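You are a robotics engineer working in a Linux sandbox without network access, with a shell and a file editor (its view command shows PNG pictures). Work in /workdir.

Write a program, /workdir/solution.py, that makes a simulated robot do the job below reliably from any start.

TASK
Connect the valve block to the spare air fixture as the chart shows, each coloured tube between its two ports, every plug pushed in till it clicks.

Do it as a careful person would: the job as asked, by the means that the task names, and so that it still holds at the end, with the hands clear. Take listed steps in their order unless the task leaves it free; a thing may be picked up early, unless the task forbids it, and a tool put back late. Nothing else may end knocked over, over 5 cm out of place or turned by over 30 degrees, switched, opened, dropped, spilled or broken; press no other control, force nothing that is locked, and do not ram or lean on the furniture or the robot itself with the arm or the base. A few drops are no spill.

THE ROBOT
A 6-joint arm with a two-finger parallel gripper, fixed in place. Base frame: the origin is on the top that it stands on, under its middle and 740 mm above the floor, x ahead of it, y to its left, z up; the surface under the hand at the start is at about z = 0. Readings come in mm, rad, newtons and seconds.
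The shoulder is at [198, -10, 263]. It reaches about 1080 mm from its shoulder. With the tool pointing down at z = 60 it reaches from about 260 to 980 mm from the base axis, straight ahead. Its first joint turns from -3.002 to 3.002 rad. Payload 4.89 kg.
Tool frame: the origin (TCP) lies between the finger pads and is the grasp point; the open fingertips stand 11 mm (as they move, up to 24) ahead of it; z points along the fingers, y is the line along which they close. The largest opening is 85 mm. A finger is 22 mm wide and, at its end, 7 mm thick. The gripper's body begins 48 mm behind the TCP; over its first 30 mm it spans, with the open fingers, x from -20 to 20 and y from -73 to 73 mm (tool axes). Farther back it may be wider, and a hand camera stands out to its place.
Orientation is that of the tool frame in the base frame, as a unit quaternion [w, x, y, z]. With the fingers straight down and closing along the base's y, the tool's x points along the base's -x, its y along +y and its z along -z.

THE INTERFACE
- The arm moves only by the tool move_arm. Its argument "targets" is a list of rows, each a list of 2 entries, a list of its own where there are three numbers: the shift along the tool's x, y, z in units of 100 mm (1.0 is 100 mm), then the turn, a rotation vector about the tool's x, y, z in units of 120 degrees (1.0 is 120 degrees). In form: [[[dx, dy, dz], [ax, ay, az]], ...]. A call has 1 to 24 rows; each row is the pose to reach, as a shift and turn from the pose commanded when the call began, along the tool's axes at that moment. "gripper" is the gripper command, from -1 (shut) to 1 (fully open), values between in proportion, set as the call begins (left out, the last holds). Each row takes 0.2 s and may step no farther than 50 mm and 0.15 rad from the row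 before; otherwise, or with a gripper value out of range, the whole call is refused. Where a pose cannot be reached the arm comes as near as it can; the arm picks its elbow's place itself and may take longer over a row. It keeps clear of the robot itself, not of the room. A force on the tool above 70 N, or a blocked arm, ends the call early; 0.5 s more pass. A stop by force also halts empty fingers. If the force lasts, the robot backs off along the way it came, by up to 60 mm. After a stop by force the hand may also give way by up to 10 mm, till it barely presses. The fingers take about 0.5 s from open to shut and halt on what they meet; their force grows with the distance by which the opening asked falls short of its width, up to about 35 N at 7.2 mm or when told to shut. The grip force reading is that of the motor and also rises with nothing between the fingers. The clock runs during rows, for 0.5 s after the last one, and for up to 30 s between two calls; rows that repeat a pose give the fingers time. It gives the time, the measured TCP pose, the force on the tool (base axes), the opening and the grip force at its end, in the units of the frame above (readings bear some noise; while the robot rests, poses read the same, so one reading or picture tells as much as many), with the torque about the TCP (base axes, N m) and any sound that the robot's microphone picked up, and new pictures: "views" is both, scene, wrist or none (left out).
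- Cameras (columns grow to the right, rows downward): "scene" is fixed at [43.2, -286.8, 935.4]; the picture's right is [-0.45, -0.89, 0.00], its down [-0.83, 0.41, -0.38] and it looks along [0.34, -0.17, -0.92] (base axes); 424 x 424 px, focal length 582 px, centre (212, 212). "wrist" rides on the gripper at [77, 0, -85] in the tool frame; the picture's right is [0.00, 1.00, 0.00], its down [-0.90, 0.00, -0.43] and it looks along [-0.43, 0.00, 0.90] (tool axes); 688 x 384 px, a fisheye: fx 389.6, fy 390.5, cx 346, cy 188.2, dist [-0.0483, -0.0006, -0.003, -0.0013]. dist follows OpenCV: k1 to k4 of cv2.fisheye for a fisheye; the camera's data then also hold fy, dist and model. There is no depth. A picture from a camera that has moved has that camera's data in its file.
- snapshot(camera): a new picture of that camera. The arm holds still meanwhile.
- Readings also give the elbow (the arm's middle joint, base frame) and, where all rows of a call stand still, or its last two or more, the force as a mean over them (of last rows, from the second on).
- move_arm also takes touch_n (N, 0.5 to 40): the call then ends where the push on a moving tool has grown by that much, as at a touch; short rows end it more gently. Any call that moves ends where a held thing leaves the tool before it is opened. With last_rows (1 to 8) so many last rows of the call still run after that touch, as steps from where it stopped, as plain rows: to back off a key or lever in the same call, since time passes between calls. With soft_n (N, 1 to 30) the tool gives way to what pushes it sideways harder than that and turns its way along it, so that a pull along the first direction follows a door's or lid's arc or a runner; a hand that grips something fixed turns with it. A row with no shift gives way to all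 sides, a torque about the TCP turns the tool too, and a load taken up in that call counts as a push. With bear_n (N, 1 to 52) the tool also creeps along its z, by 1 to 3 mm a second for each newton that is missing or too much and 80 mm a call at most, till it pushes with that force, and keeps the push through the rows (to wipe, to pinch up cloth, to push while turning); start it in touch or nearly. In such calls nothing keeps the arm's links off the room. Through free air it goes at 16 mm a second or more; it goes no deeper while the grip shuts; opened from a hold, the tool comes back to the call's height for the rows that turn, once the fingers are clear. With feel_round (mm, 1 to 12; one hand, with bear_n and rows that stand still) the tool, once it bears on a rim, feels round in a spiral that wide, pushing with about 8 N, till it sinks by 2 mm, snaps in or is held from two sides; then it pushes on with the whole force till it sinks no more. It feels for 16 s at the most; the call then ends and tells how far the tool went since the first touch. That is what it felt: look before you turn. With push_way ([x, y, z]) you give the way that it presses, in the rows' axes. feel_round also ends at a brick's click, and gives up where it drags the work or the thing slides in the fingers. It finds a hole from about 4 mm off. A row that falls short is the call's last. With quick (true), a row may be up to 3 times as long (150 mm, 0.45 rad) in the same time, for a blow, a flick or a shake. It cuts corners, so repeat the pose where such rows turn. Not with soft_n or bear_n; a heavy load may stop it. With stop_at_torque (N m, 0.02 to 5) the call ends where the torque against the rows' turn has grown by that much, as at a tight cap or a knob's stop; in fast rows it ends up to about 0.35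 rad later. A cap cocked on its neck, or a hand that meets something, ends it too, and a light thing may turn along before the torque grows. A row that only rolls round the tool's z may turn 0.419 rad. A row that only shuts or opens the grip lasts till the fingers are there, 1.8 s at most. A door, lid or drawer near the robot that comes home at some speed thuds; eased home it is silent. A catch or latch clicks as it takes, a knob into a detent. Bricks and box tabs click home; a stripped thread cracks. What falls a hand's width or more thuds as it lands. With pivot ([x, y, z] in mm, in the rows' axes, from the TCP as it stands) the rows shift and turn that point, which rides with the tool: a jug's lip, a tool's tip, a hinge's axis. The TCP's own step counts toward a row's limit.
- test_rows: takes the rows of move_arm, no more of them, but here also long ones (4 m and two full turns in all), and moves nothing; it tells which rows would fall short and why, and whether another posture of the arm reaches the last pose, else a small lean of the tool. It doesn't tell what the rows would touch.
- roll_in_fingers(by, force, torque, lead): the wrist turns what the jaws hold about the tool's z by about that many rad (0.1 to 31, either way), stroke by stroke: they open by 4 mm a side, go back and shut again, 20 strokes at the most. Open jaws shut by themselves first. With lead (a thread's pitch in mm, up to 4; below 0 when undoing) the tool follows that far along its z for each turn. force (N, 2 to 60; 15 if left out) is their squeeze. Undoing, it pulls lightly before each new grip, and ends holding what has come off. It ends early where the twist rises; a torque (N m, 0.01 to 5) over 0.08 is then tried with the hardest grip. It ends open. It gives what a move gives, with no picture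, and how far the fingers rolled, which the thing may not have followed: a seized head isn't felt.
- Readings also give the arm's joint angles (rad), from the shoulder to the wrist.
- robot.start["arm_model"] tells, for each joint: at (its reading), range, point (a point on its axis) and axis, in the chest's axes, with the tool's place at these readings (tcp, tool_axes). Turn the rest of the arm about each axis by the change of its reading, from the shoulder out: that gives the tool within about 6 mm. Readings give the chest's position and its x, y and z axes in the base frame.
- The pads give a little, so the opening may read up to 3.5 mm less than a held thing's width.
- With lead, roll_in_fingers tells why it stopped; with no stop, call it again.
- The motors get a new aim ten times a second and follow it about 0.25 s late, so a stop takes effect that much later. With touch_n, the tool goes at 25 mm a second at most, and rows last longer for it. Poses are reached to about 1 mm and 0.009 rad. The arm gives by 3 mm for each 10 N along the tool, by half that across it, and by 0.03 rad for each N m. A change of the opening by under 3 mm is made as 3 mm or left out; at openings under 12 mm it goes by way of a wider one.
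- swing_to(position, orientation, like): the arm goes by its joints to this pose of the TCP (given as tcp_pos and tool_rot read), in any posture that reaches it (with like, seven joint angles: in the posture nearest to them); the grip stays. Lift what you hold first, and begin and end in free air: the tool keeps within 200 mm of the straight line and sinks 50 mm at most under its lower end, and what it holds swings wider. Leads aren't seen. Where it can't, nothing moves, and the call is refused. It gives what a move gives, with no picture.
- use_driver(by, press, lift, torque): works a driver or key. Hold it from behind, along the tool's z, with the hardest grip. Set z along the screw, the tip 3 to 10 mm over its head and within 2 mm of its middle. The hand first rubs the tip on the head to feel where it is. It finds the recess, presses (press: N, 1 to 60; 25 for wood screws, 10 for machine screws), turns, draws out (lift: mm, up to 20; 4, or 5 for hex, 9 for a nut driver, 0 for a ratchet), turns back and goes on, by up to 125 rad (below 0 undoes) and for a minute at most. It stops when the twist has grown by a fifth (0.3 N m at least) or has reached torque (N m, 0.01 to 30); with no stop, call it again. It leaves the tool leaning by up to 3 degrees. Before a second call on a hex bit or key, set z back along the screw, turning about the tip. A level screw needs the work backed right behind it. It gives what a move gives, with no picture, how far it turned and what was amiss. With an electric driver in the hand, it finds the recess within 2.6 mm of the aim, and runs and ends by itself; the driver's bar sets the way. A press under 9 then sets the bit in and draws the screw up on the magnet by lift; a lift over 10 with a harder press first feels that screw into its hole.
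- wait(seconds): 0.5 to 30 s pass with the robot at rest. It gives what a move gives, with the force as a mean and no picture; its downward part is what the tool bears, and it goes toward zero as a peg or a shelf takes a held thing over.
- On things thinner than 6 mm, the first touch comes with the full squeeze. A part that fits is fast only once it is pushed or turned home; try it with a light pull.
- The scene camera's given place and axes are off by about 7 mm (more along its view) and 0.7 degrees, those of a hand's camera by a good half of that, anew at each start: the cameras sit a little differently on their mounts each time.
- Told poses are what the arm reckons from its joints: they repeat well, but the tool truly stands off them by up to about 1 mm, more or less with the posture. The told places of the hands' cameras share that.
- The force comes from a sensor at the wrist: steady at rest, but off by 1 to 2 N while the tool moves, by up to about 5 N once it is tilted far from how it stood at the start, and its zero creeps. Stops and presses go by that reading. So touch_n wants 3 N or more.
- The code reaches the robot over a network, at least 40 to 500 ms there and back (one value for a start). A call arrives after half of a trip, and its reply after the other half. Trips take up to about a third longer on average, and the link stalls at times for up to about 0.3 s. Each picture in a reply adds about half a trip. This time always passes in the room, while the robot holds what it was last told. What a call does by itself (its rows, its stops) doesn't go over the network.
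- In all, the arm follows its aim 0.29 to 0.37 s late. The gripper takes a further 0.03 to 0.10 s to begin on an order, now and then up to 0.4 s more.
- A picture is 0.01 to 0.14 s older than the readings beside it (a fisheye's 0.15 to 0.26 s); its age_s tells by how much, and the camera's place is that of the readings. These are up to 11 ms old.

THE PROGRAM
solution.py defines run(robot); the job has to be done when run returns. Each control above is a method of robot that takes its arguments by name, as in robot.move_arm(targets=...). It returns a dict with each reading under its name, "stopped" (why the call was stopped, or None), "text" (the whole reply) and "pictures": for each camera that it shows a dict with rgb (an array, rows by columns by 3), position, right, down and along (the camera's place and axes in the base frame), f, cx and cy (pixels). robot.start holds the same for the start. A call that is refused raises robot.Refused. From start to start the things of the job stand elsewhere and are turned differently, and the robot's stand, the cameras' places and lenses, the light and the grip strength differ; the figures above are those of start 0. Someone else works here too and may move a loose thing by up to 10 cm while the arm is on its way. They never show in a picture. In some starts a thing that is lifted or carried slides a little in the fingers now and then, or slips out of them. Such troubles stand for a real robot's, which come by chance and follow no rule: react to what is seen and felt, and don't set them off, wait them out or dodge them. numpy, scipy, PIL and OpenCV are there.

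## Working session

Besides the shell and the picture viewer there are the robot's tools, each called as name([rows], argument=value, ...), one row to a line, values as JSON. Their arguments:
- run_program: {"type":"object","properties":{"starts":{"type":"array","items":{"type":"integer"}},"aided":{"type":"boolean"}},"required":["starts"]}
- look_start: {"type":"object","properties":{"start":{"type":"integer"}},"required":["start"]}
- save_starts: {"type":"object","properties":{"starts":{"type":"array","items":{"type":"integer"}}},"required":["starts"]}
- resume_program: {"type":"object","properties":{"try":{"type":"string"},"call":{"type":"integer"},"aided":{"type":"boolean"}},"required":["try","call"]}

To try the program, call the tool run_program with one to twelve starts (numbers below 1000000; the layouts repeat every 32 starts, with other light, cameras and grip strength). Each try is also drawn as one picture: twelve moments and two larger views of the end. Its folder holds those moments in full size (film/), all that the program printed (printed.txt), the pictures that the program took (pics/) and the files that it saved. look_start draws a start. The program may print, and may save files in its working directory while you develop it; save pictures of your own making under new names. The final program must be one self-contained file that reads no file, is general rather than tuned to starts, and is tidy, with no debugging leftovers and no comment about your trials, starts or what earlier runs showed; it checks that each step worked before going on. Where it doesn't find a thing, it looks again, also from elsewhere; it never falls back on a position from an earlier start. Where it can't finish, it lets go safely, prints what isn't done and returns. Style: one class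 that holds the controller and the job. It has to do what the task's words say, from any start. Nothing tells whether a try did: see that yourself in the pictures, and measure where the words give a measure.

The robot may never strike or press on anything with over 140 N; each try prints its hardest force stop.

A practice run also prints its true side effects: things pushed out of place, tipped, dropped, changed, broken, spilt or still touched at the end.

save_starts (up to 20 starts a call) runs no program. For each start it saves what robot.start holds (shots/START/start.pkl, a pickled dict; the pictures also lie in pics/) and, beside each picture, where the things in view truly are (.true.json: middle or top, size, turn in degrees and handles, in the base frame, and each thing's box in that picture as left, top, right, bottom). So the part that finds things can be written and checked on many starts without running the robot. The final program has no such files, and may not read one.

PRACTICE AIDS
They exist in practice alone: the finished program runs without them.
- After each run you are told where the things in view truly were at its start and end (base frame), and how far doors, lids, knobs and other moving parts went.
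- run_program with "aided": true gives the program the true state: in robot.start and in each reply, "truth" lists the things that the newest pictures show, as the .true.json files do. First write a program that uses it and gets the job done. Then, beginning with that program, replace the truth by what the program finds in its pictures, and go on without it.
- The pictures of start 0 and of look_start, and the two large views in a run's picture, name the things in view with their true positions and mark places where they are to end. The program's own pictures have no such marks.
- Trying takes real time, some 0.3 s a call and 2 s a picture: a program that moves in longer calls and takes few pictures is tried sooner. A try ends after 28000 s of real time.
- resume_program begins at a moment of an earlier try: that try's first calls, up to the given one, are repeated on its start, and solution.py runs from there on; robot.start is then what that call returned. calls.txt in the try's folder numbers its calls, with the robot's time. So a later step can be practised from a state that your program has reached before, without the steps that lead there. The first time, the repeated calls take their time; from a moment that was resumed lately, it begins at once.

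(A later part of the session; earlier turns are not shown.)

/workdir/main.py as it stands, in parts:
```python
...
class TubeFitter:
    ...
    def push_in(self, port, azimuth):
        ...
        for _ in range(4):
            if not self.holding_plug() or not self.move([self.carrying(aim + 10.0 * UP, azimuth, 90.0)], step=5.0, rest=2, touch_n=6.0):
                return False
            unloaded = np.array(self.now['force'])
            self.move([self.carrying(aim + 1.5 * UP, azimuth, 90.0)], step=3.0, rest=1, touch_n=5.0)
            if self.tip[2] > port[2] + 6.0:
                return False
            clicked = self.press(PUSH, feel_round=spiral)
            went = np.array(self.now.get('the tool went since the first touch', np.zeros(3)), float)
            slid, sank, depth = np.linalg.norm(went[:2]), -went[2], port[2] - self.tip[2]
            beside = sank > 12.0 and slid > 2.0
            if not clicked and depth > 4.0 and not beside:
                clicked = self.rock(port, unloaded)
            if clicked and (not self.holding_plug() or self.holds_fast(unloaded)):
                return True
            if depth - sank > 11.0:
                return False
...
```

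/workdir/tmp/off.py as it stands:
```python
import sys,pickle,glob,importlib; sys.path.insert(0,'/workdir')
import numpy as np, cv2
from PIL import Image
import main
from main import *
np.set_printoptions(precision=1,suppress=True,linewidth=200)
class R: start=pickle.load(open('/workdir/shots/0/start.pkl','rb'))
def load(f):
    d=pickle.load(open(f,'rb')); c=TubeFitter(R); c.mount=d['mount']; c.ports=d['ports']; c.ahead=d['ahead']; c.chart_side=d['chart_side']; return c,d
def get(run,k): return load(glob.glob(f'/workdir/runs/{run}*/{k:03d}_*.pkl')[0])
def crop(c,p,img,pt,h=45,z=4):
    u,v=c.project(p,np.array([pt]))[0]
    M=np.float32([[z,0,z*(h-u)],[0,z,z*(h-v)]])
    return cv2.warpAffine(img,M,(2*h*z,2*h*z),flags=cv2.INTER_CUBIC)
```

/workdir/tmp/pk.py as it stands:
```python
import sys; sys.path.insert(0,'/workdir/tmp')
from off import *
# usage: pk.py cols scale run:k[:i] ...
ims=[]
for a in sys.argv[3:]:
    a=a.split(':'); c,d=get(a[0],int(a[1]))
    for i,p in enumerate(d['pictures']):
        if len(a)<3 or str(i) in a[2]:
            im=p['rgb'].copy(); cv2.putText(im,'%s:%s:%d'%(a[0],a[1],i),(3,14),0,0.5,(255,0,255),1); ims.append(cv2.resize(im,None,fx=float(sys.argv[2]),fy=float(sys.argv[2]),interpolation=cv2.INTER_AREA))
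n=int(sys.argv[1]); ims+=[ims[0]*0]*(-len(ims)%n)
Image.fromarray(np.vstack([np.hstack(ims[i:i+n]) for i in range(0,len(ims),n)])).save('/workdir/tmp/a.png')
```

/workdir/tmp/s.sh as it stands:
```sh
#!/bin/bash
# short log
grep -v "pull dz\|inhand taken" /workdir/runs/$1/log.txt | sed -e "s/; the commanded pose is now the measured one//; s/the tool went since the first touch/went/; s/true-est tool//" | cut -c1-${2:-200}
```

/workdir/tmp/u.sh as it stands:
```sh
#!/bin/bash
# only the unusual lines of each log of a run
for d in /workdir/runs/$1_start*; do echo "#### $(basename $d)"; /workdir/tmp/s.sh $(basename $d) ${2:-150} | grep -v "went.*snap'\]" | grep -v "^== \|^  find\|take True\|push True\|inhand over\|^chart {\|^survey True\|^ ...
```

run_program(starts=[1000,3200,3201,3202,3203,3204,3205,3206,3207,3209,3210,3215], aided=true)

```text
start 1000: the program ran to its end; ended at 1149 s after 723 calls; force stops 0; side effects: none; picture: runs/057_start1000/film.png
truly, at the start (base frame, mm): red air tube middle [232.0, -289.0, 4.0]; red plug middle [376.0, -295.0, 6.0], turned -92.0 degrees; red plug middle [88.0, -287.0, 6.0], turned -92.0 degrees; blue air tube middle [263.0, -769.0, 7.0]; blue plug middle [404.0, -800.0, 6.0], turned -100.0 degrees; blue plug middle [124.0, -732.0, 6.0], turned -102.0 degrees; yellow air tube middle [259.0, -337.0, 4.0]; yellow plug middle [402.0, -352.0, 6.0], turned -95.0 degrees; yellow plug middle [115.0, -326.0, 6.0], turned -95.0 degrees; black air tube middle [309.0, -764.0, 4.0]; black plug middle [449.0, -730.0, 6.0], turned -78.0 degrees; black plug middle [168.0, -792.0, 6.0], turned -82.0 degrees; white air tube middle [309.0, -399.0, 4.0]; white plug middle [453.0, -402.0, 6.0], turned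 -90.0 degrees; white plug middle [165.0, -400.0, 6.0], turned -90.0 degrees; tube chart middle [621.0, -569.0, 133.0], turned -91.0 degrees
truly, at the end (base frame, mm): red air tube middle [341.0, -499.0, 134.0]; red plug middle [280.0, -509.0, 59.0], turned 109.0 degrees; red plug middle [385.0, -473.0, 63.0], turned 75.0 degrees; blue air tube middle [339.0, -549.0, 134.0]; blue plug middle [385.0, -509.0, 64.0], turned -166.0 degrees; blue plug middle [280.0, -581.0, 59.0], turned -108.0 degrees; yellow air tube middle [336.0, -509.0, 134.0]; yellow plug middle [280.0, -473.0, 59.0], turned 104.0 degrees; yellow plug middle [385.0, -545.0, 63.0], turned 31.0 degrees; black air tube middle [339.0, -602.0, 136.0]; black plug middle [385.0, -581.0, 63.0], turned -81.0 degrees; black plug middle [280.0, -617.0, 59.0], turned -105.0 degrees; white air tube middle [347.0, -590.0, 128.0]; white plug middle [385.0, -617.0, 63.0], turned -137.0 degrees; white plug middle [280.0, -545.0, 59.0], turned -133.0 degrees; tube chart middle [621.0, -569.0, 133.0], turned -91.0 degrees
VERDICT ok

start 3200: the program ran to its end; ended at 711 s after 420 calls; force stops 0; side effects: none; picture: runs/057_start3200/film.png
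truly, at the start (base frame, mm): red air tube middle [209.0, -222.0, 4.0]; red plug middle [352.0, -215.0, 6.0], turned -87.0 degrees; red plug middle [65.0, -232.0, 6.0], turned -87.0 degrees; blue air tube middle [251.0, -675.0, 4.0]; blue plug middle [391.0, -711.0, 6.0], turned -105.0 degrees; blue plug middle [113.0, -635.0, 6.0], turned -105.0 degrees; yellow air tube middle [293.0, -270.0, 4.0]; yellow plug middle [436.0, -262.0, 6.0], turned -86.0 degrees; yellow plug middle [149.0, -283.0, 6.0], turned -86.0 degrees; black air tube middle [299.0, -615.0, 4.0]; black plug middle [441.0, -634.0, 6.0], turned -99.0 degrees; black plug middle [157.0, -592.0, 6.0], turned -99.0 degrees; white air tube middle [272.0, -305.0, 4.0]; white plug middle [416.0, -299.0, 6.0], turned -87.0 degrees; white plug middle [128.0, -315.0, 6.0], turned -87.0 degrees; filter bowl middle [415.0, 75.0, 47.0], turned -90.0 degrees
truly, at the end (base frame, mm): red air tube middle [338.0, -406.0, 132.0]; red plug middle [280.0, -409.0, 59.0], turned 81.0 degrees; red plug middle [385.0, -373.0, 63.0], turned 75.0 degrees; blue air tube middle [340.0, -449.0, 134.0]; blue plug middle [280.0, -481.0, 59.0], turned 71.0 degrees; blue plug middle [385.0, -409.0, 63.0], turned 90.0 degrees; yellow air tube middle [336.0, -409.0, 135.0]; yellow plug middle [385.0, -445.0, 63.0], turned -135.0 degrees; yellow plug middle [280.0, -373.0, 59.0], turned -76.0 degrees; black air tube middle [338.0, -503.0, 136.0]; black plug middle [280.0, -517.0, 59.0], turned 74.0 degrees; black plug middle [385.0, -481.0, 63.0], turned 90.0 degrees; white air tube middle [339.0, -470.0, 132.0]; white plug middle [385.0, -517.0, 63.0], turned -75.0 degrees; white plug middle [280.0, -445.0, 59.0], turned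 -41.0 degrees; tube chart middle [613.0, -453.0, 133.0], turned -91.0 degrees
VERDICT ok

start 3201: the program ran to its end; ended at 708 s after 338 calls; force stops 0; side effects: none; picture: runs/057_start3201/film.png
truly, at the start (base frame, mm): red air tube middle [219.0, -335.0, 7.0]; red plug middle [342.0, -261.0, 6.0], turned -54.0 degrees; red plug middle [93.0, -406.0, 6.0], turned -61.0 degrees; blue air tube middle [213.0, -681.0, 4.0]; blue plug middle [350.0, -725.0, 6.0], turned -109.0 degrees; blue plug middle [77.0, -633.0, 6.0], turned -109.0 degrees; yellow air tube middle [207.0, -432.0, 4.0]; yellow plug middle [76.0, -490.0, 6.0], turned -64.0 degrees; black air tube middle [318.0, -755.0, 4.0]; black plug middle [459.0, -723.0, 6.0], turned -78.0 degrees; black plug middle [177.0, -782.0, 6.0], turned -78.0 degrees; white air tube middle [284.0, -329.0, 4.0]; white plug middle [420.0, -376.0, 6.0], turned -107.0 degrees; white plug middle [145.0, -295.0, 6.0], turned -100.0 degrees
truly, at the end (base frame, mm): red air tube middle [343.0, -502.0, 132.0]; red plug middle [280.0, -509.0, 59.0], turned 109.0 degrees; red plug middle [385.0, -473.0, 63.0], turned 62.0 degrees; blue air tube middle [338.0, -547.0, 134.0]; blue plug middle [280.0, -581.0, 59.0], turned 71.0 degrees; blue plug middle [385.0, -509.0, 63.0], turned 72.0 degrees; yellow air tube middle [335.0, -511.0, 134.0]; yellow plug middle [280.0, -473.0, 59.0], turned 104.0 degrees; yellow plug middle [385.0, -545.0, 63.0], turned 32.0 degrees; black air tube middle [338.0, -606.0, 135.0]; black plug middle [385.0, -581.0, 63.0], turned -72.0 degrees; black plug middle [280.0, -617.0, 59.0], turned -105.0 degrees; white air tube middle [339.0, -569.0, 132.0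]; white plug middle [385.0, -617.0, 63.0], turned -111.0 degrees; white plug middle [280.0, -545.0, 59.0], turned -41.0 degrees; tube chart middle [623.0, -545.0, 133.0], turned -90.0 degrees
VERDICT ok

start 3202: the program ran to its end; ended at 642 s after 340 calls; force stops 0; side effects: none; picture: runs/057_start3202/film.png
truly, at the start (base frame, mm): red air tube middle [259.0, -293.0, 4.0]; red plug middle [401.0, -321.0, 6.0], turned -100.0 degrees; red plug middle [117.0, -267.0, 6.0], turned -101.0 degrees; blue air tube middle [232.0, -756.0, 4.0]; blue plug middle [372.0, -788.0, 6.0], turned -104.0 degrees; blue plug middle [92.0, -721.0, 6.0], turned -103.0 degrees; yellow air tube middle [292.0, -386.0, 4.0]; yellow plug middle [434.0, -361.0, 6.0], turned -79.0 degrees; yellow plug middle [151.0, -416.0, 6.0], turned -79.0 degrees; black air tube middle [307.0, -700.0, 4.0]; black plug middle [450.0, -683.0, 6.0], turned -84.0 degrees; black plug middle [163.0, -714.0, 6.0], turned -84.0 degrees; white air tube middle [413.0, -243.0, 4.0]; white plug middle [557.0, -240.0, 6.0], turned -82.0 degrees; white plug middle [271.0, -223.0, 6.0], turned -106.0 degrees; tube chart middle [624.0, -545.0, 133.0], turned -90.0 degrees
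truly, at the end (base frame, mm): red air tube middle [340.0, -502.0, 133.0]; red plug middle [280.0, -509.0, 59.0], turned 109.0 degrees; red plug middle [385.0, -473.0, 63.0], turned 63.0 degrees; blue air tube middle [339.0, -549.0, 134.0]; blue plug middle [280.0, -581.0, 59.0], turned 71.0 degrees; blue plug middle [385.0, -509.0, 63.0], turned 93.0 degrees; yellow air tube middle [336.0, -507.0, 134.0]; yellow plug middle [385.0, -545.0, 63.0], turned -120.0 degrees; yellow plug middle [280.0, -473.0, 59.0], turned -76.0 degrees; black air tube middle [337.0, -605.0, 136.0]; black plug middle [385.0, -581.0, 64.0], turned -45.0 degrees; black plug middle [280.0, -617.0, 59.0], turned -105.0 degrees; white air tube middle [339.0, -571.0, 132.0]; white plug middle [280.0, -545.0, 59.0], turned 139.0 degrees; white plug middle [385.0, -617.0, 63.0], turned 45.0 degrees; tube chart middle [624.0, -545.0, 133.0], turned -90.0 degrees
VERDICT ok

start 3203: the program ran to its end; ended at 733 s after 381 calls; force stops 0; side effects: none; picture: runs/057_start3203/film.png
truly, at the start (base frame, mm): red air tube middle [288.0, -272.0, 4.0]; red plug middle [426.0, -314.0, 6.0], turned -106.0 degrees; red plug middle [149.0, -234.0, 6.0], turned -106.0 degrees; blue air tube middle [299.0, -706.0, 4.0]; blue plug middle [442.0, -683.0, 6.0], turned -82.0 degrees; blue plug middle [156.0, -724.0, 6.0], turned -82.0 degrees; yellow air tube middle [302.0, -359.0, 4.0]; yellow plug middle [441.0, -396.0, 6.0], turned -104.0 degrees; yellow plug middle [162.0, -325.0, 6.0], turned -104.0 degrees; black air tube middle [371.0, -766.0, 4.0]; black plug middle [512.0, -795.0, 6.0], turned -103.0 degrees; black plug middle [231.0, -732.0, 6.0], turned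 -103.0 degrees; white air tube middle [357.0, -231.0, 4.0]; white plug middle [501.0, -229.0, 6.0], turned -88.0 degrees; white plug middle [213.0, -238.0, 6.0], turned -88.0 degrees; filter bowl middle [415.0, -25.0, 47.0], turned -90.0 degrees
truly, at the end (base frame, mm): red air tube middle [340.0, -502.0, 133.0]; red plug middle [280.0, -509.0, 59.0], turned 108.0 degrees; red plug middle [385.0, -473.0, 63.0], turned 78.0 degrees; blue air tube middle [341.0, -553.0, 133.0]; blue plug middle [385.0, -509.0, 63.0], turned -61.0 degrees; blue plug middle [280.0, -581.0, 59.0], turned -107.0 degrees; yellow air tube middle [336.0, -509.0, 135.0]; yellow plug middle [385.0, -545.0, 63.0], turned -120.0 degrees; yellow plug middle [280.0, -473.0, 59.0], turned -75.0 degrees; black air tube middle [337.0, -603.0, 136.0]; black plug middle [280.0, -617.0, 59.0], turned 74.0 degrees; black plug middle [385.0, -581.0, 63.0], turned 107.0 degrees; white air tube middle [339.0, -563.0, 128.0]; white plug middle [280.0, -545.0, 59.0], turned -172.0 degrees; white plug middle [385.0, -617.0, 63.0], turned 59.0 degrees; tube chart middle [617.0, -550.0, 133.0], turned -89.0 degrees
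VERDICT ok

start 3204: the program ran to its end; ended at 637 s after 360 calls; force stops 0; side effects: none; picture: runs/057_start3204/film.png
truly, at the start (base frame, mm): red air tube middle [211.0, -305.0, 5.0]; red plug middle [342.0, -357.0, 12.0], turned -122.0 degrees; red plug middle [69.0, -296.0, 6.0], turned -85.0 degrees; blue air tube middle [233.0, -771.0, 7.0]; blue plug middle [354.0, -850.0, 6.0], turned -126.0 degrees; blue plug middle [107.0, -701.0, 6.0], turned -114.0 degrees; yellow air tube middle [341.0, -362.0, 4.0]; yellow plug middle [485.0, -365.0, 6.0], turned -92.0 degrees; yellow plug middle [198.0, -356.0, 6.0], turned -101.0 degrees; black air tube middle [297.0, -792.0, 4.0]; black plug middle [441.0, -788.0, 6.0], turned -93.0 degrees; black plug middle [153.0, -791.0, 6.0], turned -92.0 degrees; white air tube middle [404.0, -303.0, 4.0]; white plug middle [542.0, -262.0, 6.0], turned -79.0 degrees; white plug middle [270.0, -354.0, 6.0], turned -74.0 degrees
truly, at the end (base frame, mm): red air tube middle [340.0, -497.0, 134.0]; red plug middle [280.0, -509.0, 59.0], turned 108.0 degrees; red plug middle [385.0, -473.0, 63.0], turned 72.0 degrees; blue air tube middle [339.0, -549.0, 133.0]; blue plug middle [280.0, -581.0, 59.0], turned 69.0 degrees; blue plug middle [385.0, -509.0, 63.0], turned 87.0 degrees; yellow air tube middle [336.0, -509.0, 134.0]; yellow plug middle [280.0, -473.0, 59.0], turned 104.0 degrees; yellow plug middle [385.0, -545.0, 63.0], turned 33.0 degrees; black air tube middle [338.0, -600.0, 136.0]; black plug middle [280.0, -617.0, 59.0], turned 74.0 degrees; black plug middle [385.0, -581.0, 64.0], turned 76.0 degrees; white air tube middle [340.0, -571.0, 132.0]; white plug middle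 [280.0, -545.0, 59.0], turned 139.0 degrees; white plug middle [385.0, -617.0, 63.0], turned 44.0 degrees; tube chart middle [624.0, -545.0, 133.0], turned -90.0 degrees
VERDICT ok

start 3205: the program ran to its end; ended at 724 s after 364 calls; force stops 0; side effects: none; picture: runs/057_start3205/film.png
truly, at the start (base frame, mm): red air tube middle [323.0, -340.0, 4.0]; red plug middle [467.0, -332.0, 6.0], turned -86.0 degrees; red plug middle [180.0, -353.0, 6.0], turned -86.0 degrees; blue air tube middle [268.0, -698.0, 4.0]; blue plug middle [412.0, -710.0, 6.0], turned -96.0 degrees; blue plug middle [125.0, -682.0, 6.0], turned -96.0 degrees; yellow air tube middle [345.0, -385.0, 4.0]; yellow plug middle [489.0, -379.0, 6.0], turned -87.0 degrees; yellow plug middle [201.0, -395.0, 6.0], turned -87.0 degrees; black air tube middle [308.0, -764.0, 4.0]; black plug middle [450.0, -785.0, 6.0], turned -99.0 degrees; black plug middle [166.0, -739.0, 6.0], turned -99.0 degrees; white air tube middle [303.0, -252.0, 4.0]; white plug middle [440.0, -294.0, 6.0], turned -106.0 degrees; white plug middle [164.0, -214.0, 6.0], turned -106.0 degrees
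truly, at the end (base frame, mm): red air tube middle [343.0, -529.0, 96.0]; red plug middle [280.0, -509.0, 59.0], turned 110.0 degrees; red plug middle [385.0, -473.0, 64.0], turned 134.0 degrees; blue air tube middle [339.0, -549.0, 134.0]; blue plug middle [280.0, -581.0, 59.0], turned 75.0 degrees; blue plug middle [385.0, -509.0, 63.0], turned 94.0 degrees; yellow air tube middle [336.0, -503.0, 134.0]; yellow plug middle [385.0, -545.0, 63.0], turned -133.0 degrees; yellow plug middle [280.0, -473.0, 59.0], turned -75.0 degrees; black air tube middle [338.0, -601.0, 136.0]; black plug middle [280.0, -617.0, 59.0], turned 74.0 degrees; black plug middle [385.0, -581.0, 63.0], turned 76.0 degrees; white air tube middle [340.0, -571.0, 132.0]; white plug middle [280.0, -545.0, 59.0], turned 138.0 degrees; white plug middle [385.0, -617.0, 63.0], turned 44.0 degrees; tube chart middle [625.0, -531.0, 133.0], turned -90.0 degrees
VERDICT ok

start 3206: the program ran to its end; ended at 684 s after 352 calls; force stops 0; side effects: none; picture: runs/057_start3206/film.png
truly, at the start (base frame, mm): red air tube middle [245.0, -289.0, 4.0]; red plug middle [386.0, -256.0, 6.0], turned -76.0 degrees; red plug middle [106.0, -326.0, 6.0], turned -76.0 degrees; blue air tube middle [249.0, -715.0, 4.0]; blue plug middle [390.0, -688.0, 6.0], turned -80.0 degrees; blue plug middle [107.0, -739.0, 6.0], turned -80.0 degrees; yellow air tube middle [330.0, -313.0, 4.0]; yellow plug middle [474.0, -311.0, 6.0], turned -89.0 degrees; yellow plug middle [186.0, -318.0, 6.0], turned -89.0 degrees; black air tube middle [300.0, -774.0, 4.0]; black plug middle [444.0, -764.0, 6.0], turned -87.0 degrees; black plug middle [157.0, -779.0, 6.0], turned -87.0 degrees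; white air tube middle [340.0, -199.0, 4.0]; white plug middle [477.0, -152.0, 6.0], turned -70.0 degrees; white plug middle [205.0, -250.0, 6.0], turned -70.0 degrees; tube chart middle [621.0, -482.0, 133.0], turned -89.0 degrees
truly, at the end (base frame, mm): red air tube middle [338.0, -451.0, 134.0]; red plug middle [280.0, -459.0, 59.0], turned 106.0 degrees; red plug middle [385.0, -423.0, 63.0], turned 61.0 degrees; blue air tube middle [340.0, -501.0, 134.0]; blue plug middle [385.0, -459.0, 63.0], turned -48.0 degrees; blue plug middle [280.0, -531.0, 59.0], turned -109.0 degrees; yellow air tube middle [336.0, -459.0, 135.0]; yellow plug middle [385.0, -495.0, 63.0], turned -131.0 degrees; yellow plug middle [280.0, -423.0, 59.0], turned -75.0 degrees; black air tube middle [338.0, -552.0, 136.0]; black plug middle [280.0, -567.0, 59.0], turned 74.0 degrees; black plug middle [385.0, -531.0, 63.0], turned 110.0 degrees; white air tube middle [339.0, -519.0, 131.0]; white plug middle [280.0, -495.0, 59.0], turned 139.0 degrees; white plug middle [385.0, -567.0, 63.0], turned 45.0 degrees; tube chart middle [621.0, -482.0, 133.0], turned -89.0 degrees
VERDICT ok

start 3207: the program ran to its end; ended at 819 s after 447 calls; force stops 0; side effects: none; picture: runs/057_start3207/film.png
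truly, at the start (base frame, mm): red air tube middle [263.0, -272.0, 6.0]; red plug middle [384.0, -348.0, 7.0], turned -133.0 degrees; red plug middle [129.0, -224.0, 6.0], turned -107.0 degrees; blue air tube middle [236.0, -685.0, 4.0]; blue plug middle [380.0, -689.0, 6.0], turned -94.0 degrees; blue plug middle [92.0, -676.0, 6.0], turned -93.0 degrees; yellow air tube middle [343.0, -306.0, 4.0]; yellow plug middle [486.0, -286.0, 6.0], turned -83.0 degrees; yellow plug middle [201.0, -333.0, 6.0], turned -81.0 degrees; black air tube middle [405.0, -759.0, 4.0]; black plug middle [545.0, -738.0, 6.0], turned -96.0 degrees; black plug middle [279.0, -823.0, 6.0], turned -52.0 degrees; white air tube middle [358.0, -204.0, 4.0]; white plug middle [501.0, -189.0, 6.0], turned -83.0 degrees; white plug middle [215.0, -222.0, 6.0], turned -83.0 degrees; tube chart middle [624.0, -495.0, 133.0], turned -90.0 degrees
truly, at the end (base frame, mm): red air tube middle [338.0, -445.0, 135.0]; red plug middle [385.0, -423.0, 63.0], turned 166.0 degrees; red plug middle [280.0, -459.0, 59.0], turned 50.0 degrees; blue air tube middle [339.0, -500.0, 134.0]; blue plug middle [385.0, -459.0, 63.0], turned -69.0 degrees; blue plug middle [280.0, -531.0, 59.0], turned -107.0 degrees; yellow air tube middle [335.0, -456.0, 135.0]; yellow plug middle [280.0, -423.0, 59.0], turned -74.0 degrees; black air tube middle [338.0, -557.0, 135.0]; black plug middle [385.0, -531.0, 63.0], turned -46.0 degrees; black plug middle [280.0, -567.0, 59.0], turned -104.0 degrees; white air tube middle [338.0, -519.0, 133.0]; white plug middle [385.0, -567.0, 64.0], turned -74.0 degrees; white plug middle [280.0, -495.0, 59.0], turned -41.0 degrees; tube chart middle [624.0, -495.0, 133.0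], turned -90.0 degrees
VERDICT ok

start 3209: the program ran to its end; ended at 874 s after 437 calls; force stops 0; side effects: none; picture: runs/057_start3209/film.png
truly, at the start (base frame, mm): red air tube middle [273.0, -318.0, 4.0]; red plug middle [414.0, -342.0, 6.0], turned -99.0 degrees; red plug middle [130.0, -297.0, 6.0], turned -99.0 degrees; blue air tube middle [224.0, -698.0, 4.0]; blue plug middle [368.0, -692.0, 6.0], turned -88.0 degrees; blue plug middle [80.0, -700.0, 6.0], turned -88.0 degrees; yellow air tube middle [230.0, -379.0, 4.0]; yellow plug middle [374.0, -378.0, 6.0], turned -89.0 degrees; yellow plug middle [86.0, -383.0, 6.0], turned -89.0 degrees; black air tube middle [411.0, -771.0, 4.0]; black plug middle [550.0, -809.0, 6.0], turned -106.0 degrees; black plug middle [273.0, -730.0, 6.0], turned -106.0 degrees; white air tube middle [198.0, -213.0, 4.0]; white plug middle [335.0, -168.0, 6.0], turned -71.0 degrees; white plug middle [63.0, -262.0, 6.0], turned -71.0 degrees; tube chart middle [615.0, -540.0, 133.0], turned -91.0 degrees
truly, at the end (base frame, mm): red air tube middle [341.0, -497.0, 134.0]; red plug middle [280.0, -509.0, 59.0], turned 109.0 degrees; red plug middle [385.0, -473.0, 63.0], turned 67.0 degrees; blue air tube middle [338.0, -548.0, 134.0]; blue plug middle [280.0, -581.0, 59.0], turned 69.0 degrees; yellow air tube middle [335.0, -509.0, 134.0]; yellow plug middle [280.0, -473.0, 59.0], turned 104.0 degrees; yellow plug middle [385.0, -545.0, 63.0], turned 32.0 degrees; black air tube middle [338.0, -606.0, 135.0]; black plug middle [385.0, -581.0, 63.0], turned -47.0 degrees; black plug middle [280.0, -617.0, 59.0], turned -103.0 degrees; white air tube middle [340.0, -569.0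, 132.0]; white plug middle [385.0, -617.0, 63.0], turned -113.0 degrees; white plug middle [280.0, -545.0, 59.0], turned -42.0 degrees; tube chart middle [615.0, -540.0, 133.0], turned -91.0 degrees
VERDICT ok

start 3210: the program ran to its end; ended at 787 s after 390 calls; force stops 0; side effects: none; picture: runs/057_start3210/film.png
truly, at the start (base frame, mm): red air tube middle [297.0, -319.0, 4.0]; red plug middle [441.0, -336.0, 6.0], turned -96.0 degrees; red plug middle [154.0, -307.0, 6.0], turned -96.0 degrees; blue air tube middle [221.0, -691.0, 4.0]; blue plug middle [365.0, -698.0, 6.0], turned -94.0 degrees; blue plug middle [77.0, -680.0, 6.0], turned -94.0 degrees; yellow air tube middle [207.0, -432.0, 4.0]; yellow plug middle [343.0, -386.0, 6.0], turned -70.0 degrees; yellow plug middle [76.0, -491.0, 6.0], turned -64.0 degrees; black air tube middle [318.0, -757.0, 4.0]; black plug middle [460.0, -785.0, 6.0], turned -102.0 degrees; black plug middle [178.0, -725.0, 6.0], turned -102.0 degrees; white air tube middle [201.0, -326.0, 4.0]; white plug middle [344.0, -343.0, 6.0], turned -96.0 degrees; white plug middle [57.0, -313.0, 6.0], turned -96.0 degrees; element retainer middle [180.0, -55.0, 10.0], turned -90.0 degrees
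truly, at the end (base frame, mm): red air tube middle [338.0, -485.0, 135.0]; red plug middle [385.0, -473.0, 63.0], turned -76.0 degrees; red plug middle [280.0, -509.0, 59.0], turned -74.0 degrees; blue air tube middle [339.0, -550.0, 133.0]; blue plug middle [280.0, -581.0, 59.0], turned 72.0 degrees; blue plug middle [385.0, -509.0, 63.0], turned 86.0 degrees; yellow air tube middle [334.0, -503.0, 134.0]; yellow plug middle [280.0, -473.0, 59.0], turned 105.0 degrees; yellow plug middle [385.0, -545.0, 63.0], turned 30.0 degrees; black air tube middle [337.0, -602.0, 136.0]; black plug middle [280.0, -617.0, 59.0], turned 80.0 degrees; white air tube middle [337.0, -568.0, 132.0]; white plug middle [385.0, -617.0, 63.0], turned -99.0 degrees; white plug middle [280.0, -545.0, 59.0], turned -41.0 degrees; tube chart middle [617.0, -534.0, 133.0], turned -89.0 degrees
VERDICT ok

start 3215: the program ran to its end; ended at 875 s after 414 calls; force stops 0; side effects: none; picture: runs/057_start3215/film.png
truly, at the start (base frame, mm): red air tube middle [253.0, -286.0, 4.0]; red plug middle [391.0, -247.0, 6.0], turned -73.0 degrees; red plug middle [115.0, -330.0, 6.0], turned -73.0 degrees; blue air tube middle [244.0, -757.0, 4.0]; blue plug middle [385.0, -728.0, 6.0], turned -82.0 degrees; blue plug middle [102.0, -778.0, 6.0], turned -82.0 degrees; yellow air tube middle [286.0, -359.0, 7.0]; yellow plug middle [428.0, -335.0, 6.0], turned -80.0 degrees; yellow plug middle [145.0, -386.0, 6.0], turned -83.0 degrees; black air tube middle [271.0, -738.0, 7.0]; black plug middle [408.0, -780.0, 6.0], turned -106.0 degrees; black plug middle [135.0, -690.0, 6.0], turned -106.0 degrees; white air tube middle [322.0, -343.0, 6.0]; white plug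 middle [454.0, -402.0, 7.0], turned -114.0 degrees; white plug middle [191.0, -283.0, 7.0], turned -116.0 degrees; filter bowl middle [415.0, -25.0, 47.0], turned -90.0 degrees
truly, at the end (base frame, mm): red air tube middle [339.0, -499.0, 134.0]; red plug middle [280.0, -509.0, 59.0], turned 109.0 degrees; red plug middle [385.0, -473.0, 63.0], turned 62.0 degrees; blue air tube middle [340.0, -550.0, 133.0]; blue plug middle [280.0, -581.0, 59.0], turned 72.0 degrees; blue plug middle [385.0, -509.0, 63.0], turned 90.0 degrees; yellow air tube middle [336.0, -508.0, 134.0]; yellow plug middle [385.0, -545.0, 63.0], turned -112.0 degrees; yellow plug middle [280.0, -473.0, 59.0], turned -73.0 degrees; black air tube middle [338.0, -604.0, 135.0]; black plug middle [385.0, -581.0, 63.0], turned -81.0 degrees; black plug middle [280.0, -617.0, 59.0], turned -105.0 degrees; white air tube middle [339.0, -569.0, 131.0]; white plug middle [280.0, -545.0, 59.0], turned 169.0 degrees; white plug middle [385.0, -617.0, 63.0], turned 30.0 degrees; tube chart middle [615.0, -543.0, 133.0], turned -89.0 degrees
VERDICT ok
```

```bash
cd /workdir; tmp/u.sh 057 140 | grep -v "pull dz.*True" | grep -v "gap [0-9.]* \[\]$" | grep -v "heard: snap\|^VERDICT ok\|10 struck set" | awk '!/went: /' | cut -c1-150 | sed 's/np.float64//g'
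```

```text
#### 057_start1000
  UNPLUG (0, 2) n 70
   ! call 75 t 165.0 pos [ 266.6 -544.6  107.2] F [0.4, -0.6, -0.9] gap 12.4 ['heard: pop']
  UNPLUG (0, 2) n 135
   ! call 136 t 236.7 pos [  69.1 -261.2  230.3] F [0.0, 0.4, -0.5] gap 22.0 ["out of reach, approached as far as the arm can: row 1 (row 1:
   ! call 138 t 239.1 pos [  69.1 -261.3  231.7] F [-0.3, 0.2, -0.7] gap 22.0 ["out of reach, approached as far as the arm can: row 1 (row 1
  LOOK got 0 (array([ 332.1, -544.8,   54.5]), 89.92317471869976, 330.0)
inspect n 208 t 239.1 1 struck set()
  UNPLUG (0, 2) n 208
   ! call 209 t 259.1 pos [  69.1 -261.3  231.6] F [-0.4, 0.3, -0.7] gap 22.0 ["out of reach, approached as far as the arm can: row 1 (row 1
   ! call 211 t 261.5 pos [  69.1 -261.3  231.6] F [-0.5, -0.1, -0.6] gap 22.0 ["out of reach, approached as far as the arm can: row 1 (row 
  ASIDE white
  LOOK got 0 (array([ 309.4, -754.8,    0. ]), 89.92317471869976, 480.0)
inspect n 302 t 315.6 1 struck set()
  UNPLUG (0, 2) n 302
   ! call 306 t 329.5 pos [ 266.6 -545.   107. ] F [-0.4, -0.6, -1.6] gap 12.8 ['heard: pop']
  UNPLUG (0, 2) n 339
   ! call 344 t 412.1 pos [ 266.6 -544.5  107. ] F [-0.5, -0.6, -1.6] gap 12.4 ['heard: pop']
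  UNPLUG (0, 2) n 372
   ! call 377 t 481.8 pos [ 267.7 -544.7  106.3] F [-0.8, -0.9, -1.4] gap 12.4 ['heard: pop']
   ! call 471 t 665.5 pos [ 448.2 -404.3  100.3] F [-2.4, -0.1, -0.2] gap 0.0 ['stopped in row 4: the held thing left the tool']
  LAY TIED
#### 057_start3200
   ! call 39 t 66.5 pos [ 377.7 -301.1  124.5] F [0.2, -1.4, -0.8] gap 0.0 ['stopped in row 5: the held thing left the tool']
  ASIDE red
  LAY LOOSE [(-310.0), (-290.0), (-270.0), (-250.0), (-150.0)]
  laid [ 289.9 -755.     0. ] n 157
#### 057_start3201
#### 057_start3202
#### 057_start3203
  UNPLUG (0, 2) n 63
   ! call 68 t 139.5 pos [ 267.4 -544.6  106.8] F [0.1, 1.9, -0.6] gap 13.7 ['heard: pop']
#### 057_start3204
chart None None
#### 057_start3205
#### 057_start3206
#### 057_start3207
  ASIDE red
  LAY LOOSE [(-150.0), (-230.0), (-290.0), (-250.0), (-310.0)]
  laid [ 291.  -644.7    0. ] n 135
   ! call 189 t 336.9 pos [ 396.9 -418.8   97.6] F [-1.7, -0.3, 2.3] gap 12.1 ['stopped in row 4: the force on the tool changed by as much a
   ! call 193 t 351.4 pos [ 397.2 -418.8   97.1] F [-2.1, 0.6, 2.0] gap 12.1 ['stopped in row 4: the force on the tool changed by as much as
   ! call 197 t 365.9 pos [ 397.2 -418.9   97.2] F [-1.4, -0.8, 2.3] gap 12.1 ['stopped in row 4: the force on the tool changed by as much a
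   ! call 201 t 381.2 pos [ 397.2 -419.3   96.9] F [-0.3, 0.5, 0.9] gap 12.1 ['stopped in row 4: the force on the tool changed by as much as
  push False n 203 az 15 tip-port [ 0.2 -0.8  9.6] ang [15.5 38.6 -0.2]
  LAY TIED
inspect n 216 t 415.4 1 struck {(1, 0)}
#### 057_start3209
chart None None
  ASIDE white
  LAY LOOSE [(-290.0), (-310.0), (-270.0), (-250.0), (-230.0)]
  laid [ 290.8 -834.     0. ] n 64
   ! call 159 t 314.9 pos [ 363.9 -331.7  161.9] F [0.4, 0.3, -1.2] gap 0.0 ['stopped in row 7: the held thing left the tool']
#### 057_start3210
   ! call 204 t 395.9 pos [ 398.  -549.3   96.4] F [-1.2, -1.0, 0.1] gap 13.7 ['stopped in row 5: the force on the tool changed by as much a
  push False n 280 az 15 tip-port [7.1 2.5 9.3] ang [15.2 36.7 -1.3]
  LAY TIED
inspect n 293 t 598.3 1 struck {(1, 1)}
#### 057_start3215
   ! call 195 t 383.8 pos [ 398.6 -548.6   97.8] F [2.0, -0.1, -0.1] gap 12.4 ['stopped in row 4: the force on the tool changed by as much a
  push False n 233 az -15 tip-port [-7.6 12.9 -2.7] ang [-16.4  41.1  -0.9]
  LAY TIED
inspect n 246 t 554.5 1 struck {(1, 2)}
```

```bash
cd /workdir; grep -v "pull dz" runs/057_start1000/log.txt | sed -n 1,62p | cut -c1-215 | sed 's/np.float64//g; s/the tool went since the first touch/went/'
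```

```text
survey True [ 6.2  2.3  8.6 -0.1  0.1 -0.1] [[279.6774177333102, -544.746360340594, 52.50689526512091], [384.46831493743633, -544.8505728613169, 56.47505831063358]] -0.1
chart {'red': (1, 0), 'blue': (3, 1), 'yellow': (0, 2), 'black': (4, 3), 'white': (2, 4)} -23.0
== first white n 18 t 41.6
  find 2 white 330.0 n 25  1.00 [ 442. -401.    6.   -1.    0.] err [-2.5  0.8  0.2] dip 0 | 0.97 [ 172. -400.    6.  179.    0.] err [-1.2 -0.1  0.2] dip 0 
    plan [ 442. -401.    6.   -1.    0.] None
    plan [ 172. -400.    6.  179.    0.] 7.2
  find 3 white 40.0 n 33  0.98 [ 172. -400.    6.  180.   -0.] err [-0.8 -0.4  0.2] dip 0 
  take True n 38 slant 45.0 kind (45.0, 0, 0.0) depth 5.3 open 24.0 w 13.0 clut 0.0 gap 14.0 [12.8 -0.  39.9]
    inhand over n 44 true-est tool [ 0.7 -0.2 -1.5] tilt 9 est 0
   ! call 47 t 102.9 pos [ 265.8 -566.4   75. ] F [-3.2, -1.4, 1.7] gap 12.4 ['went: [-1.3, -6.3, -14.1]']
   ! call 51 t 115.0 pos [ 269.9 -557.1   81.9] F [-3.5, -1.7, 1.5] gap 12.1 ['went: [3.2, 2.2, -5.4]']
   ! call 52 t 117.3 pos [ 268.1 -558.8   78.7] F [-1.4, 1.8, 16.9] gap 12.1 []
   ! call 53 t 119.5 pos [ 267.  -560.    74.6] F [-2.9, 0.9, 16.5] gap 12.1 []
   ! call 54 t 121.8 pos [ 268.  -559.1   72.1] F [-3.9, 0.6, 20.1] gap 12.1 ['heard: snap']
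  push True n 57 az 230 tip-port [  3.2   3.2 -14.2] ang [229.6  53.5   0. ]
   ! call 58 t 128.8 pos [ 268.  -559.2   72. ] F [-4.6, 1.0, 22.6] gap 12.1 []
== second white n 61 t 134.2
  find 5 white 150.0 n 69  0.99 [ 371. -348.   17.   60.   33.] err [-0.2  0.3 -0. ] dip -1 
    plan [ 371. -348.   17.   60.   33.] 14.9
  UNPLUG (0, 2) n 70
   ! call 75 t 165.0 pos [ 266.6 -544.6  107.2] F [0.4, -0.6, -0.9] gap 12.4 ['heard: pop']
    inhand over n 80 true-est tool [1.4 0.1 2.6] tilt 8 est 0
   ! call 83 t 188.9 pos [ 270.7 -556.    87. ] F [-3.0, -0.7, 0.9] gap 12.1 ['went: [-0.6, -1.1, -4.4]']
   ! call 84 t 191.2 pos [ 269.2 -558.    80.5] F [-2.8, 1.8, 12.4] gap 12.1 ['heard: snap']
  push True n 87 az 230 tip-port [  0.7   0.4 -10.6] ang [230.2  44.4  -0.1]
   ! call 88 t 197.9 pos [ 269.2 -558.2   80.3] F [-5.2, 1.6, 19.6] gap 12.1 []
== second white n 91 t 203.1
  find 7 white 150.0 n 99  0.89 [ 265. -338.   15.   73.   27.] err [-0.6 -0.   0.3] dip -0 
  find 8 white 40.0 n 107  0.96 [ 265. -338.   14.   73.   25.] err [-1.1 -0.1 -0.3] dip -2 
    plan [ 265. -338.   14.   73.   25.] None
  UNPLUG (0, 2) n 135
   ! call 136 t 236.7 pos [  69.1 -261.2  230.3] F [0.0, 0.4, -0.5] gap 22.0 ["out of reach, approached as far as the arm can: row 1 (row 1: the arm would meet the robot's body; short by 7."]
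   ! call 138 t 239.1 pos [  69.1 -261.3  231.7] F [-0.3, 0.2, -0.7] gap 22.0 ["out of reach, approached as far as the arm can: row 1 (row 1: the arm would meet the robot's body; short by 10"]
  LOOK got 0 (array([ 332.1, -544.8,   54.5]), 89.92317471869976, 330.0)
inspect n 208 t 239.1 1 struck set()
  UNPLUG (0, 2) n 208
   ! call 209 t 259.1 pos [  69.1 -261.3  231.6] F [-0.4, 0.3, -0.7] gap 22.0 ["out of reach, approached as far as the arm can: row 1 (row 1: the arm would meet the robot's body; short by 14"]
   ! call 211 t 261.5 pos [  69.1 -261.3  231.6] F [-0.5, -0.1, -0.6] gap 22.0 ["out of reach, approached as far as the arm can: row 1 (row 1: the arm would meet the robot's body; short by 12"]
== first white n 211 t 261.5
  find 9 white 330.0 n 225  0.95 [ 265. -339.   14.   73.   25.] err [-0.6 -0.6 -0.3] dip -2 
    plan [ 265. -339.   14.   73.   25.] 23.6
  find 10 white 40.0 n 234  0.96 [ 265. -338.   15.   73.   26.] err [-0.9 -0.4  0.1] dip -1 
    plan [ 265. -338.   15.   73.   26.] None
  ASIDE white
  LOOK got 0 (array([ 309.4, -754.8,    0. ]), 89.92317471869976, 480.0)
  find 11 white 40.0 n 294  0.94 [ 265. -339.   15.   73.   27.] err [-0.6 -0.7  0.2] dip -0 
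    plan [ 265. -339.   15.   73.   27.] 26.3
inspect n 302 t 315.6 1 struck set()
  UNPLUG (0, 2) n 302
   ! call 306 t 329.5 pos [ 266.6 -545.   107. ] F [-0.4, -0.6, -1.6] gap 12.8 ['heard: pop']
    inhand over n 311 true-est tool [ 0.4 -0.7  2.8] tilt 1 est 0
   ! call 314 t 351.7 pos [ 269.6 -556.5   85.3] F [-1.6, 0.4, 0.6] gap 12.4 ['went: [-1.8, -1.9, -9.9]']
   ! call 315 t 353.9 pos [ 268.6 -557.9   84.3] F [-0.8, 5.2, 16.7] gap 12.4 []
   ! call 316 t 356.2 pos [ 268.  -558.7   82.8] F [-0.4, 5.7, 19.5] gap 12.1 []
   ! call 317 t 358.4 pos [ 269.1 -556.5   79.7] F [0.0, 1.5, 18.0] gap 12.1 ['heard: snap']
  push True n 320 az 230 tip-port [  0.6   0.3 -11.7] ang [230.   43.6   1.3]
   ! call 321 t 365.7 pos [ 269.  -556.6   79.6] F [0.1, 1.7, 21.9] gap 12.1 []
== second white n 324 t 370.8
  find 13 white 150.0 n 332 
  find 14 white 150.0 n 339 
  UNPLUG (0, 2) n 339
   ! call 344 t 412.1 pos [ 266.6 -544.5  107. ] F [-0.5, -0.6, -1.6] gap 12.4 ['heard: pop']
```

```bash
cd /workdir; grep -v "pull dz" runs/057_start1000/log.txt | sed -n 63,85p | cut -c1-175 | sed 's/np.float64//g; s/the tool went since the first touch/went/' | grep -v "call"; python3 tmp/pk.py 3 0.7 057_start1000:5 057_start1000:7 057_start1000:8 057_start1000:13
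```

```text
    inhand over n 349 true-est tool [ 0.7 -0.2  2.4] tilt 1 est 0
  push True n 353 az 230 tip-port [ -0.5  -1.2 -10.9] ang [230.5  40.2   0.6]
== second white n 357 t 440.6
  find 16 white 150.0 n 365 
  find 17 white 150.0 n 372 
  UNPLUG (0, 2) n 372
    inhand over n 382 true-est tool [ 1.2 -1.   2.8] tilt 4 est 0
  push True n 386 az 230 tip-port [ -0.3  -0.5 -11.2] ang [229.6  40.5   0. ]
== second white n 390 t 510.4
  find 19 white 150.0 n 398  0.83 [ 443. -412.   16.   57.   31.] err [-0.8  0.1 -0.7] dip -1 
  take True n 403 slant 35.0 kind (35.0, 0, 0.0) depth 10.0 open 24.0 w 13.0 clut 0.0 gap 13.1 [11.2 -0.  38.1]
    inhand over n 408 true-est tool [ 1.5 -0.2  0.8] tilt 1 est 0
  push True n 418 az -15 tip-port [ -0.7  -0.  -13.2] ang [-15.8  40.9  -0.2]
```

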